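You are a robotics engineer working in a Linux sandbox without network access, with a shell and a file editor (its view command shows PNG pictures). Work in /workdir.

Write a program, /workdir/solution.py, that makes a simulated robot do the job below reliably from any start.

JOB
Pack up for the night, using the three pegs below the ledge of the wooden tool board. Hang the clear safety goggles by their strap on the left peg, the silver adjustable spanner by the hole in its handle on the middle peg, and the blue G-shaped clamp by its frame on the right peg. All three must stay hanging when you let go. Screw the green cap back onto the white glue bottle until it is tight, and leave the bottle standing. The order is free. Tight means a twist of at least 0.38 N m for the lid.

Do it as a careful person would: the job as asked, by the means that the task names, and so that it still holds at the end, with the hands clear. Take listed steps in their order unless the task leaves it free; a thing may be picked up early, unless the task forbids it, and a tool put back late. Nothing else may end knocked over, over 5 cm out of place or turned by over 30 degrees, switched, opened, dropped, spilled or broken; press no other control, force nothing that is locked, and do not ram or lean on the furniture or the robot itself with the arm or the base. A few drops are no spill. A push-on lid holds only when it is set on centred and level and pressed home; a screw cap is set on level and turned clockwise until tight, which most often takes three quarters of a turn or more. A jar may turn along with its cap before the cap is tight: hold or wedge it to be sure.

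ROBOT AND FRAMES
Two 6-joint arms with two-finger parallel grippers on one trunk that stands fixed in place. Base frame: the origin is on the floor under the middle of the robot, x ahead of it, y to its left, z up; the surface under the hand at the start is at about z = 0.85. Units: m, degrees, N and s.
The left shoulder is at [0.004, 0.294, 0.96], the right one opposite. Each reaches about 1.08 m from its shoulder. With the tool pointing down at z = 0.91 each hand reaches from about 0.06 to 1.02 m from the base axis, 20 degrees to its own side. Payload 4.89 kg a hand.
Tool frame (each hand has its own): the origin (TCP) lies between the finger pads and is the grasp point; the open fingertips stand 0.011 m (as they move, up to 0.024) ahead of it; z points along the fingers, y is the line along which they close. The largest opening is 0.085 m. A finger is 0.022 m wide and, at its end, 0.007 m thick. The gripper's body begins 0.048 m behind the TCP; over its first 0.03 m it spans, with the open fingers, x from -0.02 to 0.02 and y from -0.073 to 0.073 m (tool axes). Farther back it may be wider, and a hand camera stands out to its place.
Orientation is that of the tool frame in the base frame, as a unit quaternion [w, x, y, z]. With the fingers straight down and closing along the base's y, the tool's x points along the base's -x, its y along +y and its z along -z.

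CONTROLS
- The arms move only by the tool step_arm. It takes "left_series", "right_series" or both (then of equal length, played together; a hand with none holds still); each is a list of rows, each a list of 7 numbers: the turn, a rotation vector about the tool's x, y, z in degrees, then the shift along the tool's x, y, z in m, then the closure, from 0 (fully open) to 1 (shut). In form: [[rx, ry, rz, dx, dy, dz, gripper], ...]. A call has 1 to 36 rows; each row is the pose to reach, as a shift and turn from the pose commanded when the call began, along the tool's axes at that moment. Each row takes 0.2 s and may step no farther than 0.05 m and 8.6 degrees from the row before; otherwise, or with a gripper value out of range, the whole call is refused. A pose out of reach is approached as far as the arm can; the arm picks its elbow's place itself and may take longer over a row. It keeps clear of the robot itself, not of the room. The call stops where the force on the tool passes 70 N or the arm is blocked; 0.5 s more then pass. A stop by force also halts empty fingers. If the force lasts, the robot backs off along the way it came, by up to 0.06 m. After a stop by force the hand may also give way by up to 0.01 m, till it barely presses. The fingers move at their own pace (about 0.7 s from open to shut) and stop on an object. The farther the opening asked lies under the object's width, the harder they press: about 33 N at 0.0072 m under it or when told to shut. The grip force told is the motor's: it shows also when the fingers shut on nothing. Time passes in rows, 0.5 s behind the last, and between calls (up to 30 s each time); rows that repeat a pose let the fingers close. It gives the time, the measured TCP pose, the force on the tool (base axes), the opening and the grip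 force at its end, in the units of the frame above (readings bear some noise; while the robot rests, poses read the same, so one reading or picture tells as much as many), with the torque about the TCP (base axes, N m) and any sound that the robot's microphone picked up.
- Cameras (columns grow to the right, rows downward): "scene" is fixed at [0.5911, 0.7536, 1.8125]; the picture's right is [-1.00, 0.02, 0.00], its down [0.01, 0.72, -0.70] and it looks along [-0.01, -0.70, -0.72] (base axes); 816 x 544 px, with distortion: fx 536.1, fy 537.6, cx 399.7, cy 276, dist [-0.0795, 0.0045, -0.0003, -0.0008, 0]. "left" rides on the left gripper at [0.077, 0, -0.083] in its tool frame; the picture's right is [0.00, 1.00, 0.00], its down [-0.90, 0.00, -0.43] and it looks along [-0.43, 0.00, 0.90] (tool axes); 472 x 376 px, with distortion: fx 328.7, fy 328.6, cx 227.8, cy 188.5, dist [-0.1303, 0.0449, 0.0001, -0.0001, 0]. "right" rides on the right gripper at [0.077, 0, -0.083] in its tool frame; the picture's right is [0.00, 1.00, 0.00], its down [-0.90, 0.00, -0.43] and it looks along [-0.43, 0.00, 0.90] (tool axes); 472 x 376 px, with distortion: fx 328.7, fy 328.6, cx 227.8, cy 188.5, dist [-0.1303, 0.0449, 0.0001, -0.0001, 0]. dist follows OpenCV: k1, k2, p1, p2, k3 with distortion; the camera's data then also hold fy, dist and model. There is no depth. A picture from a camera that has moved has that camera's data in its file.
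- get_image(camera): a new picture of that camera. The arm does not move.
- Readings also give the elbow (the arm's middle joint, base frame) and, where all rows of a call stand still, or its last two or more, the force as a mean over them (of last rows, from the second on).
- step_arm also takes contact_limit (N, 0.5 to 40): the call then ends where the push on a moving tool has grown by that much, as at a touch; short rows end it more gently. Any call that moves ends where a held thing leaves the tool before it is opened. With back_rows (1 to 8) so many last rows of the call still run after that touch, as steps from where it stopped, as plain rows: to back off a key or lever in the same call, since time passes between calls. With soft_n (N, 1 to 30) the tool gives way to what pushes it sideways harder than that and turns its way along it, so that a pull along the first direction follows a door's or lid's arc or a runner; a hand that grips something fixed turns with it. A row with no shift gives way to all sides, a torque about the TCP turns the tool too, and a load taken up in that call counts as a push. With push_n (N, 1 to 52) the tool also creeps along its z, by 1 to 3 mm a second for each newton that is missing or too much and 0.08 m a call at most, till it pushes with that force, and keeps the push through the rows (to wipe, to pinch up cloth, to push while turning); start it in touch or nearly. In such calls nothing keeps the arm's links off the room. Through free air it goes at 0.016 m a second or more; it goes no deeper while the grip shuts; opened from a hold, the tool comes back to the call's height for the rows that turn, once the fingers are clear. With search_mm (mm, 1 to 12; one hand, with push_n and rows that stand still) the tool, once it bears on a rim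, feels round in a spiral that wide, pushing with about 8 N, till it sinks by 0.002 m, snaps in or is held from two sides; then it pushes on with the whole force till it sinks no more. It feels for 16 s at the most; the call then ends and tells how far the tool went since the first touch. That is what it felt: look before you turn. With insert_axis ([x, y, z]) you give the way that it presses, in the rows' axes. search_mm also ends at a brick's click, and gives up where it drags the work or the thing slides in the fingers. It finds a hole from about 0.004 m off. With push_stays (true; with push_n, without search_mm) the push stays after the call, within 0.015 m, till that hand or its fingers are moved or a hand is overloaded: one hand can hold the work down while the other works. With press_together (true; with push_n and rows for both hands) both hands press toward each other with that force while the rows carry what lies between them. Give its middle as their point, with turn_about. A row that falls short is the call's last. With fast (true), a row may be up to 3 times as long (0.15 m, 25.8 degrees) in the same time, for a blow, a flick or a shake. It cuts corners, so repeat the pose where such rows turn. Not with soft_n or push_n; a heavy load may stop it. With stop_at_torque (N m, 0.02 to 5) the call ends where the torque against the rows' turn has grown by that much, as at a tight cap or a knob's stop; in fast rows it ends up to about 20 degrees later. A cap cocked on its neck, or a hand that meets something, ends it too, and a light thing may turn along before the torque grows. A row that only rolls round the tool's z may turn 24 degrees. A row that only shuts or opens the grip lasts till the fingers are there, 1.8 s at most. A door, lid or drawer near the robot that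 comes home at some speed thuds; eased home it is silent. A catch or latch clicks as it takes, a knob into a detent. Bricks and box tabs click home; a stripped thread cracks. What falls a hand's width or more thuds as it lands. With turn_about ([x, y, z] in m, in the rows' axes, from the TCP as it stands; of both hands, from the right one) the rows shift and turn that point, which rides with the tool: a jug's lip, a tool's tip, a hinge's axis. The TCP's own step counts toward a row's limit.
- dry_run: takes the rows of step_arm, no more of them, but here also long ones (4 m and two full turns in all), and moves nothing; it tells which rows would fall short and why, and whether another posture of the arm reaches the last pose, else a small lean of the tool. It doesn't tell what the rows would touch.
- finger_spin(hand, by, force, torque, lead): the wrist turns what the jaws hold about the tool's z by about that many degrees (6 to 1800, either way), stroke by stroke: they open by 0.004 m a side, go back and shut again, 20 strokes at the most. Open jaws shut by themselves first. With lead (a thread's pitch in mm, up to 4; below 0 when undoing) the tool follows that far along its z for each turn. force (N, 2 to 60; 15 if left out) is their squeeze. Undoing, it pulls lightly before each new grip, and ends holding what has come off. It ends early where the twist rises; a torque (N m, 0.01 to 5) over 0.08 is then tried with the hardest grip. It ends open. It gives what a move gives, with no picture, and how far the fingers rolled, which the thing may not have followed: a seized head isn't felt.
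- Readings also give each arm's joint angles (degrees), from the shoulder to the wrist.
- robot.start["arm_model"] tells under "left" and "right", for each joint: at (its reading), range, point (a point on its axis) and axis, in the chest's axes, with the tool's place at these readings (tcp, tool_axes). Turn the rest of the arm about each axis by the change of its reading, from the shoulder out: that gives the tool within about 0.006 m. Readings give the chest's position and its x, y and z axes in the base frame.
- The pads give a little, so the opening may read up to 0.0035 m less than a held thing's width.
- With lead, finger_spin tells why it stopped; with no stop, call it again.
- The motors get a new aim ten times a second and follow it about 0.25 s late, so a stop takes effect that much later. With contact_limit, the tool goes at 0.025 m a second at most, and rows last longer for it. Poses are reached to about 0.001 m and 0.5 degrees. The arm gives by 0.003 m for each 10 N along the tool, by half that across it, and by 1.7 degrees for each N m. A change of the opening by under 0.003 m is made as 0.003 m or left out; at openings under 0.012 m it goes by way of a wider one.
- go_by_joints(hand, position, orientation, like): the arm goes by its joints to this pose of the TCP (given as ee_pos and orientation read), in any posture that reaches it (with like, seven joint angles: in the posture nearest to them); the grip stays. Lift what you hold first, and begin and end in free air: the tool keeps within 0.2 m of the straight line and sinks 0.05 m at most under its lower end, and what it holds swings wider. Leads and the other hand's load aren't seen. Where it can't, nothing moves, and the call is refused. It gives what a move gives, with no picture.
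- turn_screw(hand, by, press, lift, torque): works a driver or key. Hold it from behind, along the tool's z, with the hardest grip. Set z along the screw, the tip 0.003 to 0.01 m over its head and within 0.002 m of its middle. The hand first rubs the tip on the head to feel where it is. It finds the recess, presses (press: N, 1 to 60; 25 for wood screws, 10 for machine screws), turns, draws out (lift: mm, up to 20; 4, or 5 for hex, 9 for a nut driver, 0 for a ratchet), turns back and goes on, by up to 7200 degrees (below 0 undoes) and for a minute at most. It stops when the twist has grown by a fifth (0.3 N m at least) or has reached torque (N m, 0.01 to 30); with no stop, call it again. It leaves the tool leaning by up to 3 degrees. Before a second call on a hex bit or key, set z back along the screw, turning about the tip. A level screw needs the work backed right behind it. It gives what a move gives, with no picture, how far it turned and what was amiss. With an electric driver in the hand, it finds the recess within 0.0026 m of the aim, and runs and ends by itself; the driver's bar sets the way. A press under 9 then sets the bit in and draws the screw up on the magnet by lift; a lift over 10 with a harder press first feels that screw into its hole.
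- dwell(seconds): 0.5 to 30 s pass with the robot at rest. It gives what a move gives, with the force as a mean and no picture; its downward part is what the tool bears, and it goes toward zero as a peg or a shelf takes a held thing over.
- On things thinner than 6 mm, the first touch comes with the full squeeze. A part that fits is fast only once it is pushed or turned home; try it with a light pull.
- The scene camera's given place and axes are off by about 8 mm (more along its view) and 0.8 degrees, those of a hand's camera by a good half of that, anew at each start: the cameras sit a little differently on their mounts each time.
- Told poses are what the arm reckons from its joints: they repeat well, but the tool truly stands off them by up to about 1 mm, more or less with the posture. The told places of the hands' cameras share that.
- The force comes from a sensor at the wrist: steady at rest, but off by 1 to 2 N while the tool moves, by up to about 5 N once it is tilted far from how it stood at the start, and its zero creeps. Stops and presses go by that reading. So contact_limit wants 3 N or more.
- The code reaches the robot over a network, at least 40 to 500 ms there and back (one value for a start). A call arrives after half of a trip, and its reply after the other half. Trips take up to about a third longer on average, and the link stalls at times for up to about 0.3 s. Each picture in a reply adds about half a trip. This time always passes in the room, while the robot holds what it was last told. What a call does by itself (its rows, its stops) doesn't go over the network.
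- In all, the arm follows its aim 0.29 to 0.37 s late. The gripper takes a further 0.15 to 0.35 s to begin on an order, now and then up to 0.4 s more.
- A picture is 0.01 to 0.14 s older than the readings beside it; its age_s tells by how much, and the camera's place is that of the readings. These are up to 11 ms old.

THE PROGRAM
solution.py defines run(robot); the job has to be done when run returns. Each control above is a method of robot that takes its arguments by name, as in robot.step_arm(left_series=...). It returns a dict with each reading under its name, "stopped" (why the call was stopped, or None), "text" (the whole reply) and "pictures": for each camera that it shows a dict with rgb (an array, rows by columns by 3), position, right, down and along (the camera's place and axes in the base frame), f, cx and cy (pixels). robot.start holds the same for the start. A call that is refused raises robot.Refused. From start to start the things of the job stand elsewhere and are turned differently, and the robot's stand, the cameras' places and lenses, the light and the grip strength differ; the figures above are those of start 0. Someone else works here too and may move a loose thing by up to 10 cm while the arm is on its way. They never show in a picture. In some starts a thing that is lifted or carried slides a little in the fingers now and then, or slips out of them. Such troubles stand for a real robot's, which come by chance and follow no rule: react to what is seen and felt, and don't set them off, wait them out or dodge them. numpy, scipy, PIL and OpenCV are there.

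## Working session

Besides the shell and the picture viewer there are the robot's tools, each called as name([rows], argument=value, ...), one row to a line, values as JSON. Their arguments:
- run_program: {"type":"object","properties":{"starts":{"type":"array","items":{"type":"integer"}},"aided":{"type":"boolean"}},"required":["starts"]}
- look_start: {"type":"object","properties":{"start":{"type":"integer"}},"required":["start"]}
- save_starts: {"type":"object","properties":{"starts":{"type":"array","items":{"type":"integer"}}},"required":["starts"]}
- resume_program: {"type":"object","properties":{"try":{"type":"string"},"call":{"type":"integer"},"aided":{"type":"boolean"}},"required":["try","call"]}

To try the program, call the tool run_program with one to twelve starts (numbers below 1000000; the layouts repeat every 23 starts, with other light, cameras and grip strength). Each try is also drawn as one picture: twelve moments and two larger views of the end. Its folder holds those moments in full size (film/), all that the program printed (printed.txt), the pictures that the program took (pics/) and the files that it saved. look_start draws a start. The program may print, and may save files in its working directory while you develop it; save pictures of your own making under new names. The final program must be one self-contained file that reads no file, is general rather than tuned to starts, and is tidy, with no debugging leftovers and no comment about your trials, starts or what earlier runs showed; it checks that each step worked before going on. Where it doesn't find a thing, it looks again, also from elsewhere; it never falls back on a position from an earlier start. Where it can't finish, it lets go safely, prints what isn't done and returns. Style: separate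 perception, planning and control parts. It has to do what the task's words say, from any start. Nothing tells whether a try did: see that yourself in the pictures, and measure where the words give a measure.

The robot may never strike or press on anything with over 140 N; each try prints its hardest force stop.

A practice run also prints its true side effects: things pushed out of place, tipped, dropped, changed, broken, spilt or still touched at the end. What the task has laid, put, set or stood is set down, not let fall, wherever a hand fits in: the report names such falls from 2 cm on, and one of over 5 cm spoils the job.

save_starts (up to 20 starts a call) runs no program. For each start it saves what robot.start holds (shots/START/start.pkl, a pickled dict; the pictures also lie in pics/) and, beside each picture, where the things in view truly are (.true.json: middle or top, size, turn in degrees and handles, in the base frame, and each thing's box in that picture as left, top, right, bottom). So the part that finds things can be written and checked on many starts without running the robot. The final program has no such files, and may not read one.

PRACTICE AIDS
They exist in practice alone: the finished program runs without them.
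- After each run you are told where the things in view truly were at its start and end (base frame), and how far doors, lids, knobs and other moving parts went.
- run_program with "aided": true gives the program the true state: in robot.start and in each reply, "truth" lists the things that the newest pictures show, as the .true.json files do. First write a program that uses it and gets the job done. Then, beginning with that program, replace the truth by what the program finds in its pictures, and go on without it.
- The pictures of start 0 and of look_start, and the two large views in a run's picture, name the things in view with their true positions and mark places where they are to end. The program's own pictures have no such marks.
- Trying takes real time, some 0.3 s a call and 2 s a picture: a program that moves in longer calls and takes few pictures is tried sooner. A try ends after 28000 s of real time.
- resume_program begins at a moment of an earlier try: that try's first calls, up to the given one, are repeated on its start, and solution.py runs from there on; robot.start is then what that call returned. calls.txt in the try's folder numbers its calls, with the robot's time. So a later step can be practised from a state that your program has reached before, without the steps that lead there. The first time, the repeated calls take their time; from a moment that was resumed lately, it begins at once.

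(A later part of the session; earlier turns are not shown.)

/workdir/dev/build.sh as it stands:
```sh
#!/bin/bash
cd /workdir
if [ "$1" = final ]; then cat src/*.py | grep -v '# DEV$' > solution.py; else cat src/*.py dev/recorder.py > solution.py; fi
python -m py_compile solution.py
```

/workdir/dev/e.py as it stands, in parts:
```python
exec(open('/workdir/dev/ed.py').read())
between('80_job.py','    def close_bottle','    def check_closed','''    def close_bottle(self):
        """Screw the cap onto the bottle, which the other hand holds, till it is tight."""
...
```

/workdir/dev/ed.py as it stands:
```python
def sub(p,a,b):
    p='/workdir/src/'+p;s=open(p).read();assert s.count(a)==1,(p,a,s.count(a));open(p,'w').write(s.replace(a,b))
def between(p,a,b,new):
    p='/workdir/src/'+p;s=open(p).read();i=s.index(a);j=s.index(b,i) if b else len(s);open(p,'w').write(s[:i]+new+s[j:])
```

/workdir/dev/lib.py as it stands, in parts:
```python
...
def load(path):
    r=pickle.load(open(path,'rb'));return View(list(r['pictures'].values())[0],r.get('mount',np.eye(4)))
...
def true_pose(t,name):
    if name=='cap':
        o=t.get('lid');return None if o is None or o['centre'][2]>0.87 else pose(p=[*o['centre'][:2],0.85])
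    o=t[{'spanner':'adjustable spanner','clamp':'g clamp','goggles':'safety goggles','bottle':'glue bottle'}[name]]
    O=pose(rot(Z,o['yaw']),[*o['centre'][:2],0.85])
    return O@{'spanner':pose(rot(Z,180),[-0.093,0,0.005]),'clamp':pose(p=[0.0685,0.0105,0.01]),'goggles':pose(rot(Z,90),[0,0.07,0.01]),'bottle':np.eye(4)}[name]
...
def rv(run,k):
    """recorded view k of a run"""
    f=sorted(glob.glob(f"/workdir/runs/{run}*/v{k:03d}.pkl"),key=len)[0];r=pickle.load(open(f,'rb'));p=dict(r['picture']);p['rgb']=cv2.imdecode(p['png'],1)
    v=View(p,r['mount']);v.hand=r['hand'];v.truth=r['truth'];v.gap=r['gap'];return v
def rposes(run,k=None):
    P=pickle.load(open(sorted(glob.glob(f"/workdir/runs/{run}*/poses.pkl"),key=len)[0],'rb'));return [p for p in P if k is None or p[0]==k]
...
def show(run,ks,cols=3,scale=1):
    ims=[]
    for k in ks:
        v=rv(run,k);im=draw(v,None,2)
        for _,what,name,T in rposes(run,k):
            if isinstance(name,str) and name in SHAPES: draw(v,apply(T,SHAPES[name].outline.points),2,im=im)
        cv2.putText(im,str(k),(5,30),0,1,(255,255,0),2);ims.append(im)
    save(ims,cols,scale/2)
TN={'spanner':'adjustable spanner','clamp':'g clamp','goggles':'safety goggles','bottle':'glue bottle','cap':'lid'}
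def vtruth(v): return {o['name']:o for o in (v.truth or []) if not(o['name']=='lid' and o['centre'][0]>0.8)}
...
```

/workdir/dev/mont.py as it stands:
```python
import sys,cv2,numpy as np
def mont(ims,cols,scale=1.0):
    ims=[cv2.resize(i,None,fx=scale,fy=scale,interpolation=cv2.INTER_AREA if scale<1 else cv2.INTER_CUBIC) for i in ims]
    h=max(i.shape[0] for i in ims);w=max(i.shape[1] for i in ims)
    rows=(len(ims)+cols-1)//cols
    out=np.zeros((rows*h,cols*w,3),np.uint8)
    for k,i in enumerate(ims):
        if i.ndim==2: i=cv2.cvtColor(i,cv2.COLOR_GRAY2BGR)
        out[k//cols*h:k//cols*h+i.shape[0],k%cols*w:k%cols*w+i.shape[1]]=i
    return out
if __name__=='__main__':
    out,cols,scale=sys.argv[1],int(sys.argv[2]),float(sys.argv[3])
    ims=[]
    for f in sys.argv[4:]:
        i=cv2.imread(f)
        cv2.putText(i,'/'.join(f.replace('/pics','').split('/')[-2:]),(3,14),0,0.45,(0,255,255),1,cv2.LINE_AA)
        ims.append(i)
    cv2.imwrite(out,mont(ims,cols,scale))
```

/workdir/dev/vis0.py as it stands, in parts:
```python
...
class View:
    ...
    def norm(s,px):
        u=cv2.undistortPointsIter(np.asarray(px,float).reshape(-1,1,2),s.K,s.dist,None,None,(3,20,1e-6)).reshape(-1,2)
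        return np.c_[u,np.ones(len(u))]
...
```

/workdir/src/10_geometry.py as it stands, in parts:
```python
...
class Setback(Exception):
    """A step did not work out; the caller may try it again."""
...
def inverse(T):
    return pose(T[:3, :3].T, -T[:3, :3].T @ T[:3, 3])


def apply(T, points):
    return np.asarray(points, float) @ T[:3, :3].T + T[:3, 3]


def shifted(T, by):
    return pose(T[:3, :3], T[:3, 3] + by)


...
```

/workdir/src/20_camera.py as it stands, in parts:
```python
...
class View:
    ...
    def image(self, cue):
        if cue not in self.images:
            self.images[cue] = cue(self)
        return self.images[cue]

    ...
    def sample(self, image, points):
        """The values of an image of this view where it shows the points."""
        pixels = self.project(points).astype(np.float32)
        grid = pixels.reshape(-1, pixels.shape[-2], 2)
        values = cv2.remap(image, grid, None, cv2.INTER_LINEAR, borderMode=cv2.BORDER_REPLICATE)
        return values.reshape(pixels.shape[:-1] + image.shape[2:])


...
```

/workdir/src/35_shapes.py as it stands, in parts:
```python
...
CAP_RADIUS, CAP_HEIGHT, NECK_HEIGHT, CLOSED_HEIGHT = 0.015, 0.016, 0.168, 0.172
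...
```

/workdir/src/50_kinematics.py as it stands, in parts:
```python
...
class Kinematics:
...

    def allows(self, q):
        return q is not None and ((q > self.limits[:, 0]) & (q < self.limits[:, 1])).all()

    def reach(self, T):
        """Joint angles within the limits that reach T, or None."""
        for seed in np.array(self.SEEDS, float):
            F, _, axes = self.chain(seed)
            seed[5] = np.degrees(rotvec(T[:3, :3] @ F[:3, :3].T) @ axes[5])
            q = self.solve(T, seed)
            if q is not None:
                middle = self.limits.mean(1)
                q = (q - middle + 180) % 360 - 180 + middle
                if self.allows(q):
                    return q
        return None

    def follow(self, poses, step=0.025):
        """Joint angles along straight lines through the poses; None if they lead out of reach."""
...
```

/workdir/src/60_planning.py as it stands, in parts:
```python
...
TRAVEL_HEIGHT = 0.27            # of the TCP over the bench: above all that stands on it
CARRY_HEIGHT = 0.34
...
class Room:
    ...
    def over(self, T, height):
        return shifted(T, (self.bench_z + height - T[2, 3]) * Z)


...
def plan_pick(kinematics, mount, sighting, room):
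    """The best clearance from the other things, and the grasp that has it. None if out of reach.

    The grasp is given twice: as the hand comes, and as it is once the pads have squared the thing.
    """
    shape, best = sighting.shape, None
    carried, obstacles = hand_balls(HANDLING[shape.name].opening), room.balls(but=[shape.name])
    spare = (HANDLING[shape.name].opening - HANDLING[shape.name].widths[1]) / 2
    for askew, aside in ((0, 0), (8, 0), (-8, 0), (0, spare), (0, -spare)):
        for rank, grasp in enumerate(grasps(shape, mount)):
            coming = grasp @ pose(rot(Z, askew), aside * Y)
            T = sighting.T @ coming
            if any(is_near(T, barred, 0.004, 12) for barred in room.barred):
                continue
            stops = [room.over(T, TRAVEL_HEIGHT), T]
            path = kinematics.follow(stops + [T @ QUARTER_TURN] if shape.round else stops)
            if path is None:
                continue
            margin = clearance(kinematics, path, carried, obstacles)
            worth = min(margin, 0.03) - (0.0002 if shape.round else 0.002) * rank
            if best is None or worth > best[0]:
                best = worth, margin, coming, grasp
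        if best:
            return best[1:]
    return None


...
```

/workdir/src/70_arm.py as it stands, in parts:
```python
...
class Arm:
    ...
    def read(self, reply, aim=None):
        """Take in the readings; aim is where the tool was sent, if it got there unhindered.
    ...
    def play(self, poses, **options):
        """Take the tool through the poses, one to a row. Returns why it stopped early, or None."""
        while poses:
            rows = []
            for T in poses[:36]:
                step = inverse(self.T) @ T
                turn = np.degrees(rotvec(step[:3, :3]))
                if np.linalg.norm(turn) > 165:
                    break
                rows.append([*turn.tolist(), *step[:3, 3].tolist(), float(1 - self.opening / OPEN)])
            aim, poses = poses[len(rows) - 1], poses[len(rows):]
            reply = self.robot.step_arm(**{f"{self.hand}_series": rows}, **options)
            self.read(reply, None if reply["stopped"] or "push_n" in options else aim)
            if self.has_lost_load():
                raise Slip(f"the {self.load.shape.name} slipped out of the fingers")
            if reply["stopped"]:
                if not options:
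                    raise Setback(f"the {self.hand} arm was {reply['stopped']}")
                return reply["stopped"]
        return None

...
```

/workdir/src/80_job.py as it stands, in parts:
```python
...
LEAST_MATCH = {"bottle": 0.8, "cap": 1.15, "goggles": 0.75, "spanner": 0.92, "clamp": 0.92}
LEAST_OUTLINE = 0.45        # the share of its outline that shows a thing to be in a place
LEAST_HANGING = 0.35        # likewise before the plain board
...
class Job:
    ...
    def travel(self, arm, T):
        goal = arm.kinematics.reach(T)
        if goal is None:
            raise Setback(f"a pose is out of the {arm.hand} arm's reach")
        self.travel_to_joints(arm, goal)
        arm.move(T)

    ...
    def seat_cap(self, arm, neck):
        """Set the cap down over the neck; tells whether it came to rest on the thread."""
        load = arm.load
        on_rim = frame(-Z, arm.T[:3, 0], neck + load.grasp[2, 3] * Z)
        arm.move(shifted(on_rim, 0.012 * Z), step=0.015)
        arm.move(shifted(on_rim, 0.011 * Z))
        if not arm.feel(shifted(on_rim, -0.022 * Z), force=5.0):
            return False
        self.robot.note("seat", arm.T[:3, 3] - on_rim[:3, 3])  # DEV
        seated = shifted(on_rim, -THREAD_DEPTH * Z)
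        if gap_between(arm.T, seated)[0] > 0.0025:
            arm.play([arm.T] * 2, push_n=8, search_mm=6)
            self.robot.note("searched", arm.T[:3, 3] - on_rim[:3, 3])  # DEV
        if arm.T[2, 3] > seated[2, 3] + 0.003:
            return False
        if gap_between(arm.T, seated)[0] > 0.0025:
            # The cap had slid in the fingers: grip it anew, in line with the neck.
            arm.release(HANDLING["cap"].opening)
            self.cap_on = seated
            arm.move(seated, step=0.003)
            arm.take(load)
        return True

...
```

View /workdir/v/a.png

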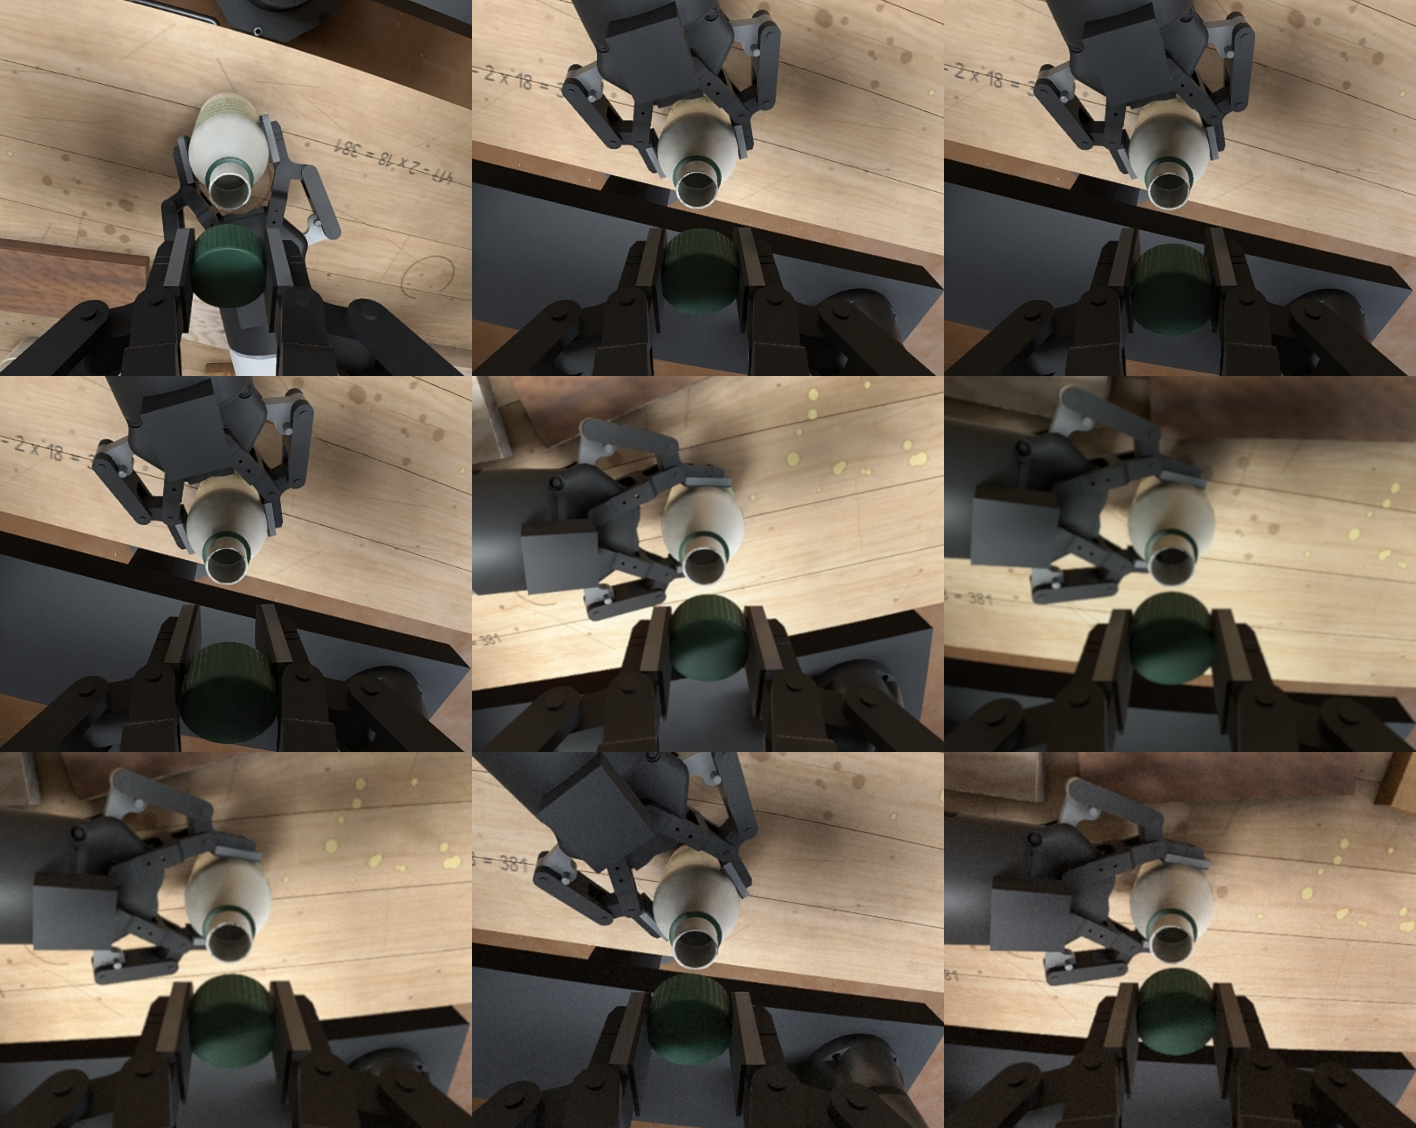

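```bash
cd /workdir && cat > dev/e9.py <<'EOF'
exec(open('/workdir/dev/lib.py').read())
rows=[]
for d in sorted(glob.glob('/workdir/runs/0[123]*')):
    run=d.split('/')[-1]
    if not os.path.exists(d+'/poses.pkl'): continue
    ks=[p[0] for p in rposes(run) if p[1]=='neck']
    for a,b in zip(ks[::2],ks[1::2]):
        o=[]
        for k in (a,b):
            v=rv(run,k);t=vtruth(v).get('lid')
            if t: o.append(np.r_[apply(inverse(v.tool),t['centre'])*1000,t['tilt']])
        if len(o)==2: rows.append((run,b,*o))
A=np.array([np.r_[r[2],r[3]] for r in rows]);print(len(A),np.median(A,0),A.std(0))
for r in rows:
    if abs(r[3][2]-17.3)>2 or abs(r[3][0]+r[2][0])>3 or r[3][3]>2: print(r[0],r[1],r[2].round(1),r[3].round(1))
EOF
python3 dev/e9.py; grep -h "inhand" runs/0[23]*/log.txt | python3 -c "
import sys,re,numpy as np
D={}
for l in sys.stdin:
    w=l.split();n=[float(x) for x in re.findall(r'-?\d+\.?\d*(?:e-?\d+)?',' '.join(w[5:]))]
    if w[4]!='goggles' and (np.abs(n[1:4]).max()>0.003): D.setdefault(w[4],[]).append(np.r_[np.array(n[1:4])*1000,n[5]].round(0))
for k in D: print(k,[tuple(map(int,x)) for x in D[k]][:40])
"
```

```text
90 [-0.0362 -0.2462 16.9185  0.      0.6346  0.2591 16.8634  0.    ] [1.5108 0.923  7.3918 1.3015 1.5752 0.8106 7.6532 1.3888]
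015_start1 48 [ 3.2  0.2 17.   0. ] [ 1.2 -0.6 17.5  0. ]
015_start11 55 [-0.9  1.  16.   0. ] [ 0.4 -1.2 15.   0. ]
015_start4 55 [1.1 1.  9.7 0. ] [ 0.2 -0.9  9.9  0. ]
016_start119 58 [ 1.9 -0.3 16.9  0. ] [ 0.2  0.3 13.1  0. ]
021_start238 55 [ 0.4  0.4 14.3  0. ] [ 2.7 -0.5 13.9  1. ]
021_start267 65 [-2.   0.8 13.5  1. ] [ 0.6 -0.2  9.9  0. ]
021_start267 70 [-1.5  0.2 10.2  0. ] [ 1.3 -0.1 10.7  0. ]
021_start269 119 [-1.1 -1.4 16.6  0. ] [ 0.6  0.7 15.   1. ]
026_start200 27 [-8.8 -0.4 15.6  2. ] [-6.7  0.3 15.8  2. ]
026_start200 36 [-0.   0.6 15.2  0. ] [ 1.5  0.6 11.4  0. ]
026_start201 27 [ 0.3 -0.7 18.7  7. ] [ 0.6  0.2 17.8  7. ]
026_start202 31 [-4.7  1.  21.3  0. ] [-2.8 -1.2 20.9  0. ]
026_start203 27 [ 3.5 -0.6 19.1  9. ] [ 3.   0.9 19.1 10. ]
026_start208 41 [ 1.2 -0.1 13.5  0. ] [-0.8  0.1 13.6  0. ]
026_start209 34 [-1.7 -1.  15.9  0. ] [ 0.4  0.1 12.4  0. ]
031_start744 55 [ 1.5 -0.2 16.9  0. ] [ 2.1  0.7 17.4  0. ]
031_start816 117 [-0.6 -0.3 12.6  0. ] [ 2.2  0.5 12.7  0. ]
032_start864 52 [-0.3 -0.8  7.4  1. ] [2.9 0.4 4.9 1. ]
032_start864 57 [-0.3 -0.3  0.1  1. ] [2.5 0.  0.6 1. ]
032_start864 62 [-0.4 -0.5 -3.7  1. ] [ 2.5  0.8 -5.3  2. ]
032_start864 67 [-0.7 -1.2 -7.4  2. ] [ 2.7  0.3 -7.2  1. ]
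032_start864 72 [-0.8 -0.6 -7.2  2. ] [ 2.8  0.5 -7.   2. ]
032_start864 77 [-0.2 -0.2 -7.9  1. ] [ 2.6  1.  -7.4  2. ]
032_start864 82 [-0.6 -0.8 -9.3  2. ] [  3.1   0.9 -13.3   2. ]
032_start864 87 [ -0.1  -0.5 -13.5   2. ] [  2.8   0.7 -13.5   2. ]
032_start864 92 [ -0.1  -1.  -15.9   3. ] [  3.2   0.8 -18.    3. ]
032_start984 64 [-0.3 -0.1 13.9  0. ] [ 1.8  0.1 14.1  0. ]
spanner [(7, 0, 0, -3), (3, -1, 0, -3), (6, 0, 0, -2), (5, -1, 0, -8), (5, 0, -1, -8), (6, 0, 0, -4), (4, 0, 0, -2), (10, 0, 1, -22), (10, 0, 2, -27), (6, -1, 1, -18), (6, 0, 0, 3), (6, 0, 0, -8), (5, -1, 0, -4), (6, 0, 0, -3), (5, 0, 0, -1), (7, -1, 1, -20), (3, 0, 0, -2), (5, 0, 0, 2), (6, 0, 1, -19), (8, -1, 2, -25), (6, 0, 0, -3), (5, 0, 0, -5)]
clamp [(4, 0, 0, -2), (3, 0, -1, -3), (6, 0, -1, 0), (4, 0, 0, 2)]
```

```bash
cd /workdir && cat > dev/e10.py <<'EOF'
exec(open('/workdir/dev/lib.py').read())
def measure_cap_in_hand(view):
    def edge(x, z, way):
        rims = np.array([[[x + way * out, y, depth] for y in (-0.002, 0, 0.002) for out in outs] for depth in z for outs in ((-0.003,-0.002,-0.001),(0.001,0.002,0.003))])
        green = view.sample(view.image(greenness), apply(view.tool, rims)).mean(1).reshape(-1,2)
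        return green[:,0]-green[:,1]
    z=np.arange(-0.015,0.036,0.0005)
    a,b=edge(CAP_RADIUS,z,1),edge(-CAP_RADIUS+0.001,z-CAP_HEIGHT,-1)
    s=a+b
    return z[s.argmax()],s.max(),z[a.argmax()],z[b.argmax()]
rows=[]
for d in sorted(glob.glob('/workdir/runs/0[123]*')):
    run=d.split('/')[-1]
    if not os.path.exists(d+'/poses.pkl'): continue
    for k in [p[0] for p in rposes(run) if p[1]=='neck']:
        v=rv(run,k);t=vtruth(v).get('lid')
        if t:
            c=apply(inverse(v.tool),t['centre'])*1000;m=measure_cap_in_hand(v)
            rows.append((run,k,c[0],c[2]+8,m[0]*1000-c[2]-8,m[1],m[2]*1000-c[2]-8,m[3]*1000-c[2]-8))
A=np.array([r[2:] for r in rows]);print(len(A));print(np.percentile(A,[0,2,10,50,90,98,100],axis=0).round(2))
for r in rows:
    if abs(r[4]-np.median(A[:,2]))>2.5: print(r[0],r[1],np.round(r[2:],1))
EOF
python3 dev/e10.py
```

```text
180
[[ -8.76  -9.96 -15.58   0.44 -39.16  -7.77]
 [ -2.56  -5.38  -3.93   0.6  -17.9   -3.16]
 [ -1.41  17.46  -2.11   0.71 -15.58  -1.73]
 [  0.27  24.89  -0.62   0.98  -2.59   0.3 ]
 [  1.93  25.75   1.01   1.23   0.82   1.71]
 [  3.04  26.92   1.94   1.43   7.9    8.45]
 [  3.54  29.33   3.9    1.51  18.46   9.04]]
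015_start1 47 [ 3.2 25.   2.   1.2  1.   2.5]
015_start3 62 [ 1.7 25.1  1.9  1.2  1.4  1.9]
026_start200 26 [ -8.8  23.6 -15.6   0.9 -15.6  -6.6]
026_start200 27 [ -6.7  23.8  -7.8   0.8 -16.3  -7.8]
026_start202 30 [-4.7 29.3 -9.8  0.9 -9.8 -4.3]
026_start202 31 [ -2.8  28.9  -5.4   0.4 -10.4  -4.9]
026_start203 26 [ 3.5 27.1  3.9  0.9  2.9  8.4]
026_start203 27 [ 3.  27.1  2.9  1.3  2.4  2.9]
031_start744 54 [ 1.5 24.9  2.1  1.2  1.6  2.1]
```

```bash
cd /workdir && cat > /tmp/p.py <<'EOF'
exec(open('/workdir/dev/ed.py').read())
sub('50_kinematics.py','''    def allows(self, q):
        return q is not None and ((q > self.limits[:, 0]) & (q < self.limits[:, 1])).all()

    def reach(self, T):
        """Joint angles within the limits that reach T, or None."""
''','''    def allows(self, q, slack=0):
        low, high = self.limits.T
        return q is not None and ((q > low - slack) & (q < high + slack)).all()

    def reach(self, T, slack=0):
        """Joint angles that reach T and pass the limits by no more than slack, or None."""
''')
sub('50_kinematics.py','''                if self.allows(q):
                    return q
        return None

    def follow''','''                if self.allows(q, slack):
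                    return q
        return None

    def follow''')
sub('80_job.py','''        goal = arm.kinematics.reach(T)
        if goal is None:
            raise Setback(f"a pose''','''        goal = arm.kinematics.reach(T, slack=2)     # a pose may be a little off the planned one
        if goal is None:
            raise Setback(f"a pose''')
sub('80_job.py','shifted(on_rim, -0.022 * Z)','shifted(on_rim, -0.034 * Z)')
sub('60_planning.py','stops = [room.over(T, TRAVEL_HEIGHT), T]','stops = [room.over(T, CARRY_HEIGHT), T]')
EOF
python3 /tmp/p.py; grep -n "spanner\|SETBACK" runs/032_start960/log.txt | sed -n 1,30p | cut -c1-170;  python3 -c "
exec(open('dev/lib.py').read())
show('032_start960',[26,27,28,29,30,31,35,36,37],3,1)"
```

```text
2:c0 t0 v0    truth adjustable spanner [455.   0. 858. -90.   0.]
12:c41 t73 v18 found spanner 1.1837 False @[0.4557 0.0929 0.855 ] 90.1
39:c76 t168 v26 plan spanner left 0.0241 True
40:c79 t173 v27 still spanner 0.9621 0.0031 @[0.4562 0.0898 0.855 ] 89.9
41:c81 t175 v28 still spanner 0.7919 0.0010 @[0.4564 0.0905 0.855 ] 90.2
42:c82 t177 v28    truth adjustable spanner [434.  51. 858. -89.   0.]
43:c83 t177 v29 still spanner 0.4685 0.0028 @[0.4522 0.0931 0.855 ] 92.5
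44:c84 t180 v29 touch spanner True [ 0.0015 -0.0004  0.0132]
45:c84 t180 v29 SETBACK the fingers did not come down on the bench round the spanner
47:c89 t191 v30 plan spanner left 0.0213 False
48:c92 t199 v31 still spanner 0.4360 0.0042 @[0.4502 0.089  0.855 ] 93.1
49:c99 t211 v34 found spanner 1.2426 False @[0.4333 0.1437 0.855 ] 90.9
51:c102 t222 v35 plan spanner left 0.0713 True
52:c105 t228 v36 still spanner 0.8957 0.0028 @[0.4312 0.141  0.855 ] 91.6
53:c107 t230 v37 still spanner 0.6040 0.0009 @[0.4308 0.1405 0.855 ] 92.1
54:c109 t232 v38 still spanner 0.8455 0.0023 @[0.4347 0.1421 0.855 ] 91.0
55:c111 t237 v38 touch spanner True [-0.0004  0.0004 -0.0012]
56:c113 t240 v38 took spanner 0.0213 39.9000
57:c114 t241 v38    truth adjustable spanner [436.  52. 887. -90.   0.]
58:c115 t244 v38    truth adjustable spanner [ 435.   52. 1175.  -90.    0.]
59:c115 t244 v38 hang spanner left [ 0. -0.  8.] [  18.4099   73.2917   17.7391  175.7509  108.5117 -170.3224]
60:c116 t249 v38    truth adjustable spanner [ 862.   61. 1150. -125.   85.]
61:c117 t250 v38    truth adjustable spanner [ 862.   57. 1151. -125.   85.]
62:c118 t250 v39 inhand spanner 1.0000 [ 0.     -0.0015 -0.    ] [-0.     -0.2814 -0.    ] 0.0213 @[0.8721 0.0661 1.2417] 59.0
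63:c119 t252 v39    truth adjustable spanner [ 981.   68. 1140. -125.   85.]
64:c120 t252 v40 inhand spanner 1.0000 [-0.      0.0001 -0.    ] [ 0.     -0.4424  0.    ] 0.0213 @[0.9907 0.0764 1.2302] 61.2
65:c121 t253 v40    truth adjustable spanner [ 982.   11. 1141. -127.   84.]
66:c122 t253 v41 inhand spanner 1.0000 [ 0.0001 -0.     -0.    ] [ 0.     -0.5384 -0.    ] 0.0213 @[0.9917 0.0199 1.2312] 61.4
68:c123 t256 v41    truth adjustable spanner [ 999.   39. 1138. -129.   84.]
70:c125 t260 v42    truth adjustable spanner [1013.   38. 1136. -130.   84.]
```

View /workdir/v/a.png

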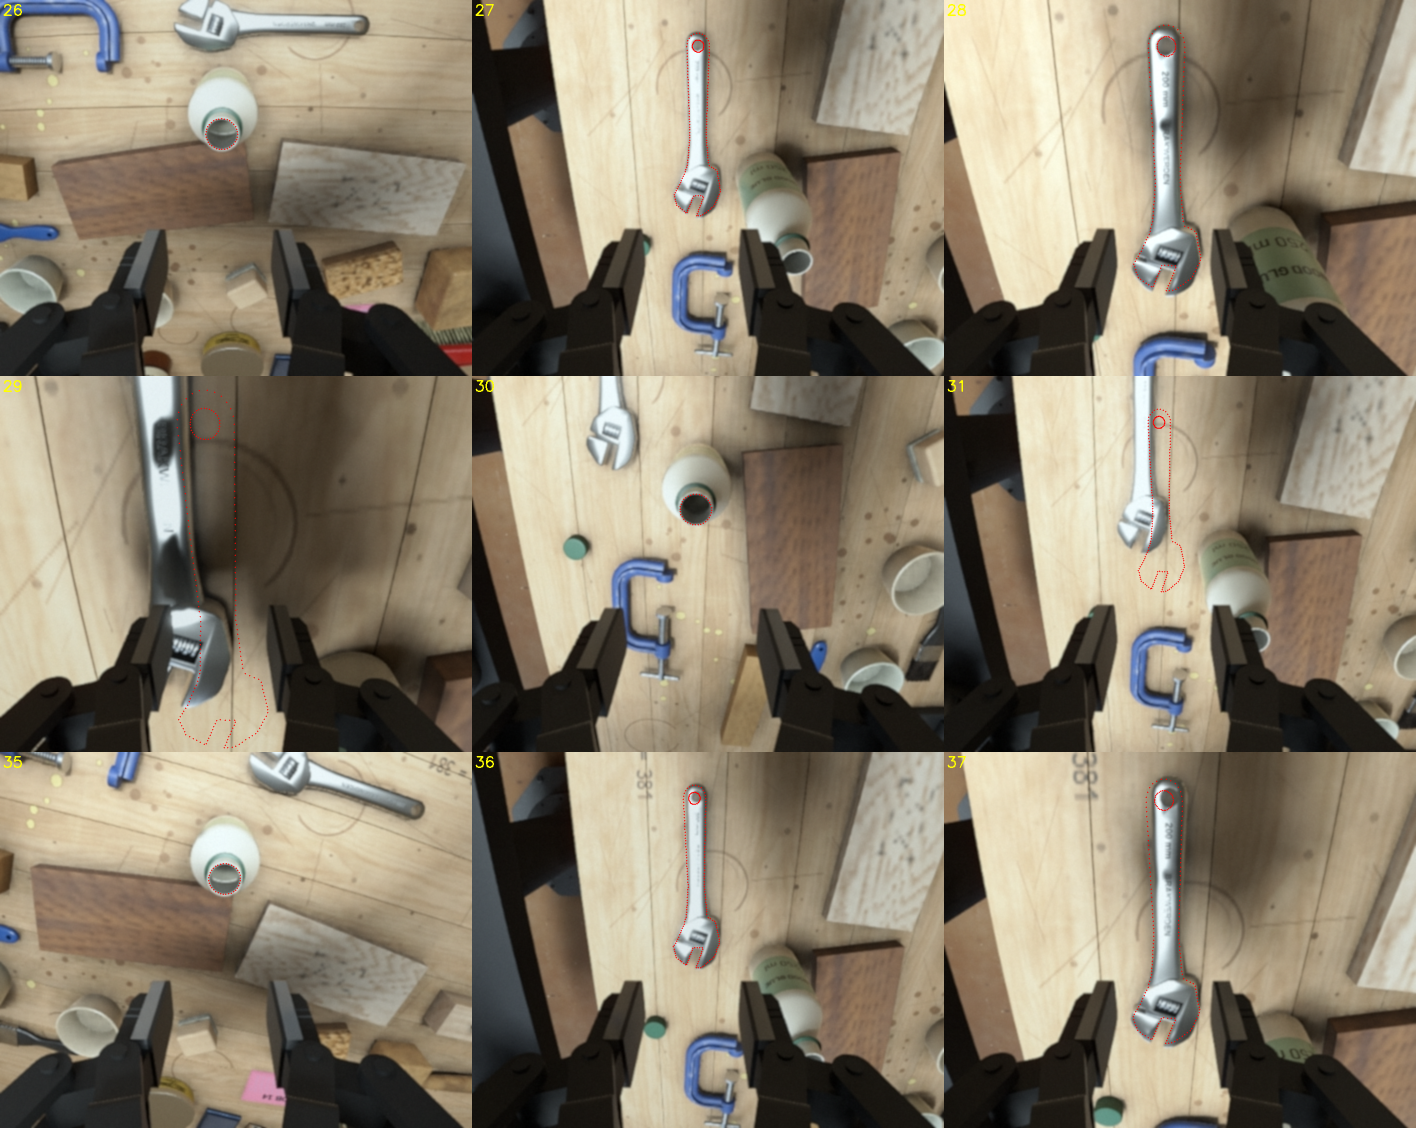

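```bash
cd /workdir && cat > dev/e11.py <<'EOF'
exec(open('/workdir/dev/lib.py').read())
D={}
for d in sorted(glob.glob('/workdir/runs/0[123]*')):
    run=d.split('/')[-1]
    if not os.path.exists(d+'/poses.pkl') or run<'015': continue
    sc={}
    for l in open(d+'/log.txt'):
        w=l.split()
        if len(w)>6 and w[3]=='still': sc[(int(w[2][1:]),w[4])]=(float(w[5]),float(w[6]))
    for k,what,name,T in rposes(run):
        if what!='still' or (k,name) not in sc: continue
        r=pickle.load(open(f'{d}/v{k:03d}.pkl','rb'))
        t={o['name']:o for o in (r['truth'] or []) if not(o['name']=='lid' and o['centre'][0]>0.8)}
        if not r['truth']: continue
        if TN[name] not in t: e=0.5
        else:
            G=true_pose(t,name)
            if G is None: continue
            e=np.linalg.norm((G[:2,3]-T[:2,3]))
        D.setdefault(name,[]).append((sc[(k,name)][0],e,sc[(k,name)][1],run,k))
for n,R in D.items():
    good=np.array([r[0] for r in R if r[1]<0.012]);print(n,len(good),np.sort(good)[:14].round(2))
    print('   bad',[(round(r[0],2),round(r[1]*1000),round(r[2]*1000),r[3][:3]+r[3][9:],r[4]) for r in sorted(R,reverse=True) if r[1]>=0.012][:10])
EOF
python3 dev/e11.py
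```

```text
goggles 298 [0.96 0.96 0.96 0.96 0.96 0.96 0.96 0.96 0.96 0.96 0.98 0.98 0.98 0.98]
   bad [(1.0, 147, 8, '030221', 42), (1.0, 145, 3, '030221', 43), (1.0, 145, 12, '030226', 50), (1.0, 144, 3, '030226', 51), (1.0, 139, 4, '030226', 52), (1.0, 136, 7, '030226', 55), (1.0, 35, 22, '032912', 20), (1.0, 15, 34, '016128', 20), (0.98, 142, 3, '030226', 54), (0.96, 143, 4, '030226', 53)]
spanner 321 [0.56 0.59 0.6  0.63 0.66 0.67 0.68 0.69 0.7  0.7  0.72 0.72 0.73 0.73]
   bad [(0.47, 55, 3, '032960', 29), (0.44, 58, 4, '032960', 31), (0.21, 49, 2, '021267', 33), (0.18, 59, 9, '016106', 33), (0.17, 61, 3, '031600', 33), (0.12, 83, 4, '016110', 29), (0.1, 74, 1, '016120', 29), (0.1, 61, 1, '029216', 22), (0.09, 76, 7, '027347', 33), (0.07, 62, 5, '01514', 33)]
clamp 252 [0.62 0.66 0.72 0.74 0.79 0.8  0.8  0.8  0.8  0.8  0.81 0.85 0.88 0.89]
   bad [(0.08, 74, 1, '031672', 39), (0.03, 69, 1, '021130', 36), (0.0, 87, 8, '016122', 38)]
bottle 661 [0.58 0.61 0.64 0.64 0.64 0.67 0.69 0.69 0.81 0.83 0.86 0.89 0.92 0.92]
   bad []
cap 264 [0.64 0.72 0.74 0.75 0.76 0.76 0.78 0.79 0.8  0.82 0.82 0.83 0.86 0.89]
   bad []
```

```bash
cd /workdir && sed -i 's/^LEAST_OUTLINE = 0.45 /LEAST_OUTLINE = 0.52 /' src/80_job.py && grep -n "^LEAST_OUTLINE" src/80_job.py && for r in 014 015 016 021 027 031 032; do for d in runs/${r}_*; do grep -B6 "SETBACK.*slipped" $d/log.txt | grep "took\|truth\|SETBACK" | awk -v d=${d#runs/} '{ $1="";$3=""; printf "%s |", $0; if ($0 ~ /SETBACK/) print " <" d ">" }' | sed 's/truth//g; s/SETBACK the//; s/slipped out of the fingers//; s/adjustable //g; s/safety //g; s/  */ /g' ; done; done | cut -c1-330
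```

```text
13:LEAST_OUTLINE = 0.52        # the share of its outline that shows a thing to be in a place
 t182 took spanner 0.0216 | t184 spanner [ 396. -66. 888. -143. 0.] | t187 spanner [ 395. -56. 859. -160. 1.] | t187 spanner has slipped in the fingers | <014_start9>
 t246 spanner [ 395. -56. 887. -160. 0.] | t250 spanner [ 395. -57. 1171. -160. 0.] | t251 spanner [ 426. -37. 858. -178. 0.] | t251 spanner has slipped in the fingers | <014_start9>
 t349 spanner [ 924. -43. 1138. 159. 78.] | t350 spanner [ 921. -70. 1138. 161. 78.] | t354 spanner [ 909. 39. 880. -103. 126.] | t354 spanner has slipped in the fingers | <014_start9>
 t114 took goggles 0.0043 | t115 goggles has slipped in the fingers | <015_start8>
 t229 took spanner 0.0216 34.7000 | t231 spanner [ 438. 9. 887. -114. 1.] | t233 spanner [ 444. 27. 858. -106. 0.] | t233 spanner has slipped in the fingers | <021_start265>
 t270 took spanner 0.0216 34.8000 | t272 spanner [ 445. 28. 887. -106. 1.] | t275 spanner [ 449. 59. 858. -120. 0.] | t275 spanner has slipped in the fingers | <021_start265>
 t311 took spanner 0.0216 34.7000 | t313 spanner [ 450. 62. 858. -119. 0.] | t313 spanner has slipped in the fingers | <021_start265>
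 t131 goggles [1008. 199. 1174. -85. 97.] | t137 goggles [1058. 198. 1168. -87. 95.] | t139 goggles [1058. 198. 1156. -87. 95.] | t143 goggles [1062. 202. 1150. -90. 93.] | t143 goggles has slipped in the fingers | <021_start269>
 t282 took clamp 0.0216 38.7000 | t284 g clamp [ 356. -316. 864. 27. 3.] | t284 g clamp [ 357. -317. 863. 27. 0.] | t284 clamp | <027_start318>
 t299 took clamp 0.0216 41.5000 | t300 g clamp [ 387. -410. 893. 118. 0.] | t303 g clamp [ 338. -414. 863. 140. 0.] | t303 clamp | <027_start487>
 t309 took cap 0.0297 29.3000 | t311 lid [ 329. -195. 858. -85. 0.] | t311 cap | <031_start696>
 t131 took goggles 0.0053 32.1000 | t132 goggles [347. 279. 917. -65. 1.] | t134 goggles [376. 319. 887. -75. 1.] | t134 goggles | <031_start792>
 t281 took clamp 0.0217 34.4000 | t282 g clamp [ 320. -380. 893. 43. 0.] | t283 g clamp [ 305. -367. 863. 44. 0.] | t283 clamp | <031_start792>
 t783 took cap 0.0293 27.8000 | t785 lid [ 334. -199. 858. -91. 0.] | t785 cap | <031_start816>
 t184 took spanner 0.0211 35.9000 | t185 spanner [ 439. 10. 858. -120. 0.] | t185 spanner | <032_start840>
 t246 took clamp 0.0216 44.1000 | t248 g clamp [ 351. -456. 863. -52. 0.] | t248 clamp | <032_start984>
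```

```bash
cd /workdir && cat dev/fault.py | head -90; cat dev/mkfault.py; grep -n "^2[23]" dev/faults.txt; for d in runs/030_*; do echo "$d $(grep -A12 -m1 'SETBACK.*slipped' $d/log.txt | grep -c x) $(grep -B3 -A14 -m1 'SETBACK.*slipped' $d/log.txt | grep 'truth safety' | awk '{$1="";$3="";$4="";$5="";$6="";printf "%s |",$0}') $(tail -1 $d/printed.txt | cut -c1-100)"; done
```

```text
# fault injection (development only)
FAULTS = __FAULTS__
_run = run
def run(robot):
    key = round(float(robot.start["pictures"]["scene"]["position"][2]), 4), round(float(robot.start["pictures"]["scene"]["f"]), 1)
    only, faults = FAULTS[key]; faults = list(faults); print(only, faults)
    hang, close, take, move, turn = Job.hang, Job.close_bottle, Arm.take, Arm.move, Job.turn_cap
    Job.hang = lambda s, name: hang(s, name) if name in only else None
    Job.close_bottle = lambda s: close(s) if "cap" in only else None
    def nxt(kind, name):
        for f in faults:
            if f[0] == kind and f[1] == name: faults.remove(f); return f
    def take2(s, load, opening=0.0):
        f = s.T[2, 3] < 0.9 and nxt("grip", load.shape.name)
        if f: s.move(s.T @ pose(p=[0, 0, 0.018]) @ pose(rot(Y, f[4]), [f[2], 0, -f[3]]) @ pose(p=[0, 0, -0.018]))
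        take(s, load, opening)
    def move2(s, *stops, step=0.03):
        f = s.load and step == 0.025 and nxt("drop", s.load.shape.name)
        if f:
            move(s, shifted(s.T, (f[2] - 0.03) * Z), step=step)
            if len(f) > 3: move(s, shifted(s.T, np.array(f[3])) @ pose(rot(Y, f[4])))
            load, s.load = s.load, None; s.grip(s.gap + 0.006); s.robot.dwell(seconds=1.0); s.load = load; s.grip(0)
        move(s, *stops, step=step)
    def turn2(s, arm, degrees, step, **o):
        r = turn(s, arm, degrees, step, **o)
        if o and nxt("turn", "cap"): raise Setback("injected")
        return r
    Arm.take, Arm.move, Job.turn_cap = take2, move2, turn2
    init = Job.__init__
    def init2(s, r):
        init(s, r); s.aim_offsets = itertools.chain([np.array(f[2]) for f in faults if f[0] == "aim"], s.aim_offsets)
    Job.__init__ = init2
    _run(robot)
import pickle,sys,os
F=eval(open('/workdir/dev/faults.txt').read());D={}
for s,f in F.items():
    p=pickle.load(open(f'/workdir/shots/{s}/start.pkl','rb'))['pictures']['scene'];D[round(float(p['position'][2]),4),round(float(p['f']),1)]=f
os.system('/workdir/dev/build.sh')
open('/workdir/solution.py','a').write(open('/workdir/dev/fault.py').read().replace('__FAULTS__',repr(D)))
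print(list(F))
runs/030_start221 0  t138     [349. 247. 916. 38. 1.] | t139     [349. 247. 987. 38. 1.] | t141     [306. 253. 888. 48. 1.] | t205     [303. 254. 887. 46. 1.] | Not done: hanging the goggles: the fingers did not come down on the bench round the goggles
runs/030_start222 0  t135     [184. 192. 929. -95. 102.] | t137     [117. 198. 876. 180. 90.] | Not done: hanging the goggles: there is no sign of the goggles
runs/030_start223 0  t136     [ 391. 31. 1087. -84. 1.] | t138     [ 474. 142. 887. -111. 1.] | t171     [ 474. 140. 917. -110. 1.] | t173     [ 474. 140. 1007. -110. 1.] | t174     [ 553. 188. 896. -111. 9.] | Not done: hanging the goggles: the fingers did not come down on the bench round the goggles
runs/030_start224 0  t170     [ 423. 263. 1067. 46. 1.] | t172     [393. 267. 887. 6. 1.] | t215     [392. 266. 919. 5. 1.] | t217     [ 392. 266. 1069. 5. 1.] | t219     [172. 332. 86. -96. 27.] | t221     [-448. 479. 37. 44. 1.] | Not done: hanging the goggles: there is no sign of the goggles
runs/030_start226 0  t119     [ 403. 540. 880. -166. 168.] | t120     [ 402. 544. 878. -168. 166.] | Not done: hanging the goggles: the fingers did not come down on the bench round the goggles
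runs/030_start228 0  t145     [ 412. 252. 1016. -14. 1.] | t148     [417. 264. 887. -28. 1.] | t194     [415. 265. 917. -29. 0.] | t196     [ 415. 265. 1047. -30. 1.] | t197     [491. 291. 887. -18. 1.] | Done.
runs/030_start229 0  t120     [ 311. 270. 1107. 60. 1.] | t121     [138. 220. 860. 11. 34.] | t123     [140. 223. 858. 12. 34.] | t181     [143. 222. 859. 12. 34.] | t274     [146. 221. 859. 13. 34.] | Not done: hanging the goggles: there is no sign of the goggles
runs/030_start231 0  t130     [409. 267. 929. 92. 88.] | t132     [413. 241. 928. 93. 89.] | Not done: hanging the goggles: there is no sign of the goggles
```

```bash
cd /workdir && sed -n 1,89p src/35_shapes.py; sed -n 113,203p src/35_shapes.py
```

```text
# ======================================================================================
# Perception: what the things look like
#
# A thing that is to hang has its origin where the peg's axis will pass. Its x axis points
# up when it hangs, and its z axis up when it lies. Cap and bottle have theirs underneath.
# ======================================================================================

@dataclass
class Patch:
    """A flat piece of a thing, at height z, that stands out from a rim round it in a cue."""

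    cue: object
    corners: np.ndarray
    z: float = 0.0
    rim: float = 0.009
    weight: float = 1.0


@dataclass
class Shape:
    name: str
    height: float               # of its origin over the bench when it rests there
    patches: list               # to find it by
    outline: Outline            # to measure it by, in this cue:
    cue: object
    balls: np.ndarray           # the room it takes: rows of x, y, z, radius
    round: bool = False
    two_faced: bool = False     # it looks different when it lies on its other face
    flipped: bool = False

    def mirrored(self):
        flip = np.array([1, -1, 1, 1])
        outline = replace(self.outline, points=self.outline.points * flip[:3],
                          outward=self.outline.outward * flip[:3])
        return replace(self, outline=outline, balls=self.balls * flip, flipped=True,
                       patches=[replace(p, corners=p.corners * flip[:2]) for p in self.patches])


def beads(points, radius, spacing=0.7):
    """Balls along a polyline; the radius may differ from point to point."""
    rows = np.c_[np.asarray(points, float), np.broadcast_to(radius, len(points))]
    run = np.r_[0, np.cumsum(np.linalg.norm(np.diff(rows[:, :3], axis=0), axis=1))]
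    at = np.linspace(0, run[-1], int(run[-1] / (spacing * rows[:, 3].mean())) + 2)
    return np.stack([np.interp(at, run, column) for column in rows.T], -1)


def placed(T, balls):
    return np.c_[apply(T, balls[:, :3]), balls[:, 3]]


def level(points, z=0.0):
    return np.c_[points, np.broadcast_to(z, len(points))]


HOLE = Outline.disc(0.00575, centre=(0, 0, 0.004))
HANDLE = np.r_[[(-0.128, -0.012), (-0.093, -0.009)], arc((0, 0), (0.0125, 0.0114), -90, 90),
               [(-0.093, 0.009), (-0.128, 0.012)]]


def spanner_shape():
    head = [(-0.138, 0.015), (-0.155, 0.022), (-0.168, 0.029), (-0.183, 0.026), (-0.194, 0.014),
            (-0.169, 0.005), (-0.170, -0.007), (-0.198, 0.002), (-0.197, -0.005),
            (-0.183, -0.020), (-0.163, -0.027), (-0.136, -0.022), (-0.130, -0.012)]
    body = np.r_[HANDLE, head]
    outline = Outline.along(body, 0.003) + HOLE.inverted()
    balls = np.r_[beads([(0, 0, 0), (-0.13, 0, 0)], 0.012),
                  beads(level(arc((-0.165, 0), 0.019, 0, 360)), 0.012)]
    return Shape("spanner", 0.005, [Patch(coolness, body)], outline, contrast, balls,
                 two_faced=True)


def clamp_shape():
    def side(radius):
        return np.r_[[(radius - 0.0105, -0.031)], arc((-0.0105, 0.0005), radius, 0, 90),
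                     arc((-0.0805, 0.0005), radius, 90, 180), [(-0.0805 - radius, -0.031)]]

    outline = Outline.along(side(0.038), 0.004) + Outline.along(side(0.016)[::-1], 0.004)
    balls = np.r_[beads(level(side(0.027)), 0.013),
                  beads([(-0.045, -0.0325, 0), (-0.165, -0.0325, 0)], 0.008),
                  beads([(-0.165, -0.06, 0), (-0.165, 0.003, 0)], 0.006)]
    screw = np.array([(-0.128, -0.0285), (-0.161, -0.0285), (-0.161, 0), (-0.168, 0),
                      (-0.168, -0.058), (-0.161, -0.058), (-0.161, -0.0365), (-0.128, -0.0365)])
    patches = [Patch(blueness, np.r_[side(0.038), side(0.016)[::-1]]),
               Patch(coolness, screw, rim=0.006, weight=0.3)]
    return Shape("clamp", 0.01, patches, outline, blueness, balls, two_faced=True)


SPANNER, CLAMP, GOGGLES = spanner_shape(), clamp_shape(), goggles_shape()
CAP_RADIUS, CAP_HEIGHT, NECK_HEIGHT, CLOSED_HEIGHT = 0.015, 0.016, 0.168, 0.172
CAP = Shape("cap", 0.0, [Patch(greenness, disc_corners(CAP_RADIUS), 0.014)],
            Outline.disc(0.0143, centre=(0, 0, CAP_HEIGHT)), greenness,
            np.array([[0, 0, 0.008, 0.017]]), round=True)
BOTTLE = Shape("bottle", 0.0,
               [Patch(darkness, disc_corners(0.0105), NECK_HEIGHT, 0.004),
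                Patch(greenness, disc_corners(0.03), 0.05, 0.02),
                Patch(greenness, disc_corners(0.03), 0.09, 0.02)],
               Outline.disc(0.01075, centre=(0, 0, NECK_HEIGHT)), darkness,
               np.r_[beads([(0, 0, 0.01), (0, 0, 0.112)], 0.031, 0.4),
                     beads([(0, 0, 0.13), (0, 0, 0.158)], (0.022, 0.016), 0.4)], round=True)


# ======================================================================================
# Perception: finding things
# ======================================================================================

CELL = 0.003


@dataclass
class Sighting:
    shape: Shape
    T: np.ndarray
    score: float = 0.0

    @property
    def balls(self):
        return placed(self.T, self.shape.balls)

    @property
    def middle(self):
        return self.balls[:, :3].mean(0)

    def is_like(self, other):
        return self.shape.flipped == other.shape.flipped and is_near(self.T, other.T, 0.05, 40)


def top_view(views, cue, grid, z):
    """A cue on a level plane: its mean over the views that show each cell."""
    points = np.dstack([grid, np.full(grid.shape[:2], z)])
    total, count = np.zeros((2, *grid.shape[:2]), np.float32)
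    for view in views:
        seen = view.shows(points)
        total += seen * view.sample(view.image(cue), points)
        count += seen
    mean = total / np.maximum(count, 1)
    return np.where(count > 0, mean, np.median(mean[count > 0]) if count.any() else 0)


def patch_scores(image, patch, angle):
    """For each cell: how well the image correlates with the patch, put there at that angle."""
    corners = patch.corners @ rot(Z, angle)[:2, :2].T / CELL
    rim = round(patch.rim / CELL)
    half = int(np.abs(corners).max()) + rim + 2
    fine = np.zeros((4 * (2 * half + 1),) * 2, np.uint8)
    cv2.fillPoly(fine, [np.int32(np.round((corners + half + 0.5) * 4 - 0.5))], 255)
    inside = cv2.resize(fine, (2 * half + 1,) * 2, interpolation=cv2.INTER_AREA) / np.float32(255)
    support = cv2.dilate(inside, cv2.getStructuringElement(cv2.MORPH_ELLIPSE, (2 * rim + 1,) * 2))
    support /= support.sum()
    template = inside - (inside * support).sum()
    template /= np.sqrt((template ** 2 * support).sum())
    mean, square, match = (cv2.filter2D(i, -1, k) for i, k in
                           ((image, support), (image ** 2, support), (image, template * support)))
    return match / np.sqrt(np.maximum(square - mean ** 2, 0) + 0.05 ** 2)


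def search(views, shape, bench_z, low, high, count=5):
    """The likeliest poses of a thing on the bench, between the corners low and high."""
    grid = np.dstack(np.meshgrid(*(np.arange(a - 0.15, b + 0.15, CELL) for a, b in zip(low, high))))
    allowed = ((grid >= low) & (grid <= high)).all(-1)
    z = bench_z + shape.height
    images = [top_view(views, p.cue, grid, z + p.z).astype(np.float32) for p in shape.patches]
    found = []
    for face in [shape, shape.mirrored()] if shape.two_faced else [shape]:
        for angle in [0] if shape.round else range(0, 360, 5):
            scores = allowed * np.average([patch_scores(image, patch, angle)
                                           for image, patch in zip(images, face.patches)],
                                          0, [patch.weight for patch in face.patches])
            for _ in range(2):
                spot = grid[np.unravel_index(scores.argmax(), scores.shape)]
                found.append(Sighting(face, pose(rot(Z, angle), [*spot, z]), scores.max()))
                scores[np.abs(grid - spot).max(-1) < 0.05] = 0
    distinct = []
    for sighting in sorted(found, key=lambda sighting: -sighting.score):
        if not any(sighting.is_like(other) for other in distinct):
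            distinct.append(sighting)
        if len(distinct) == count:
            break
    return distinct
```

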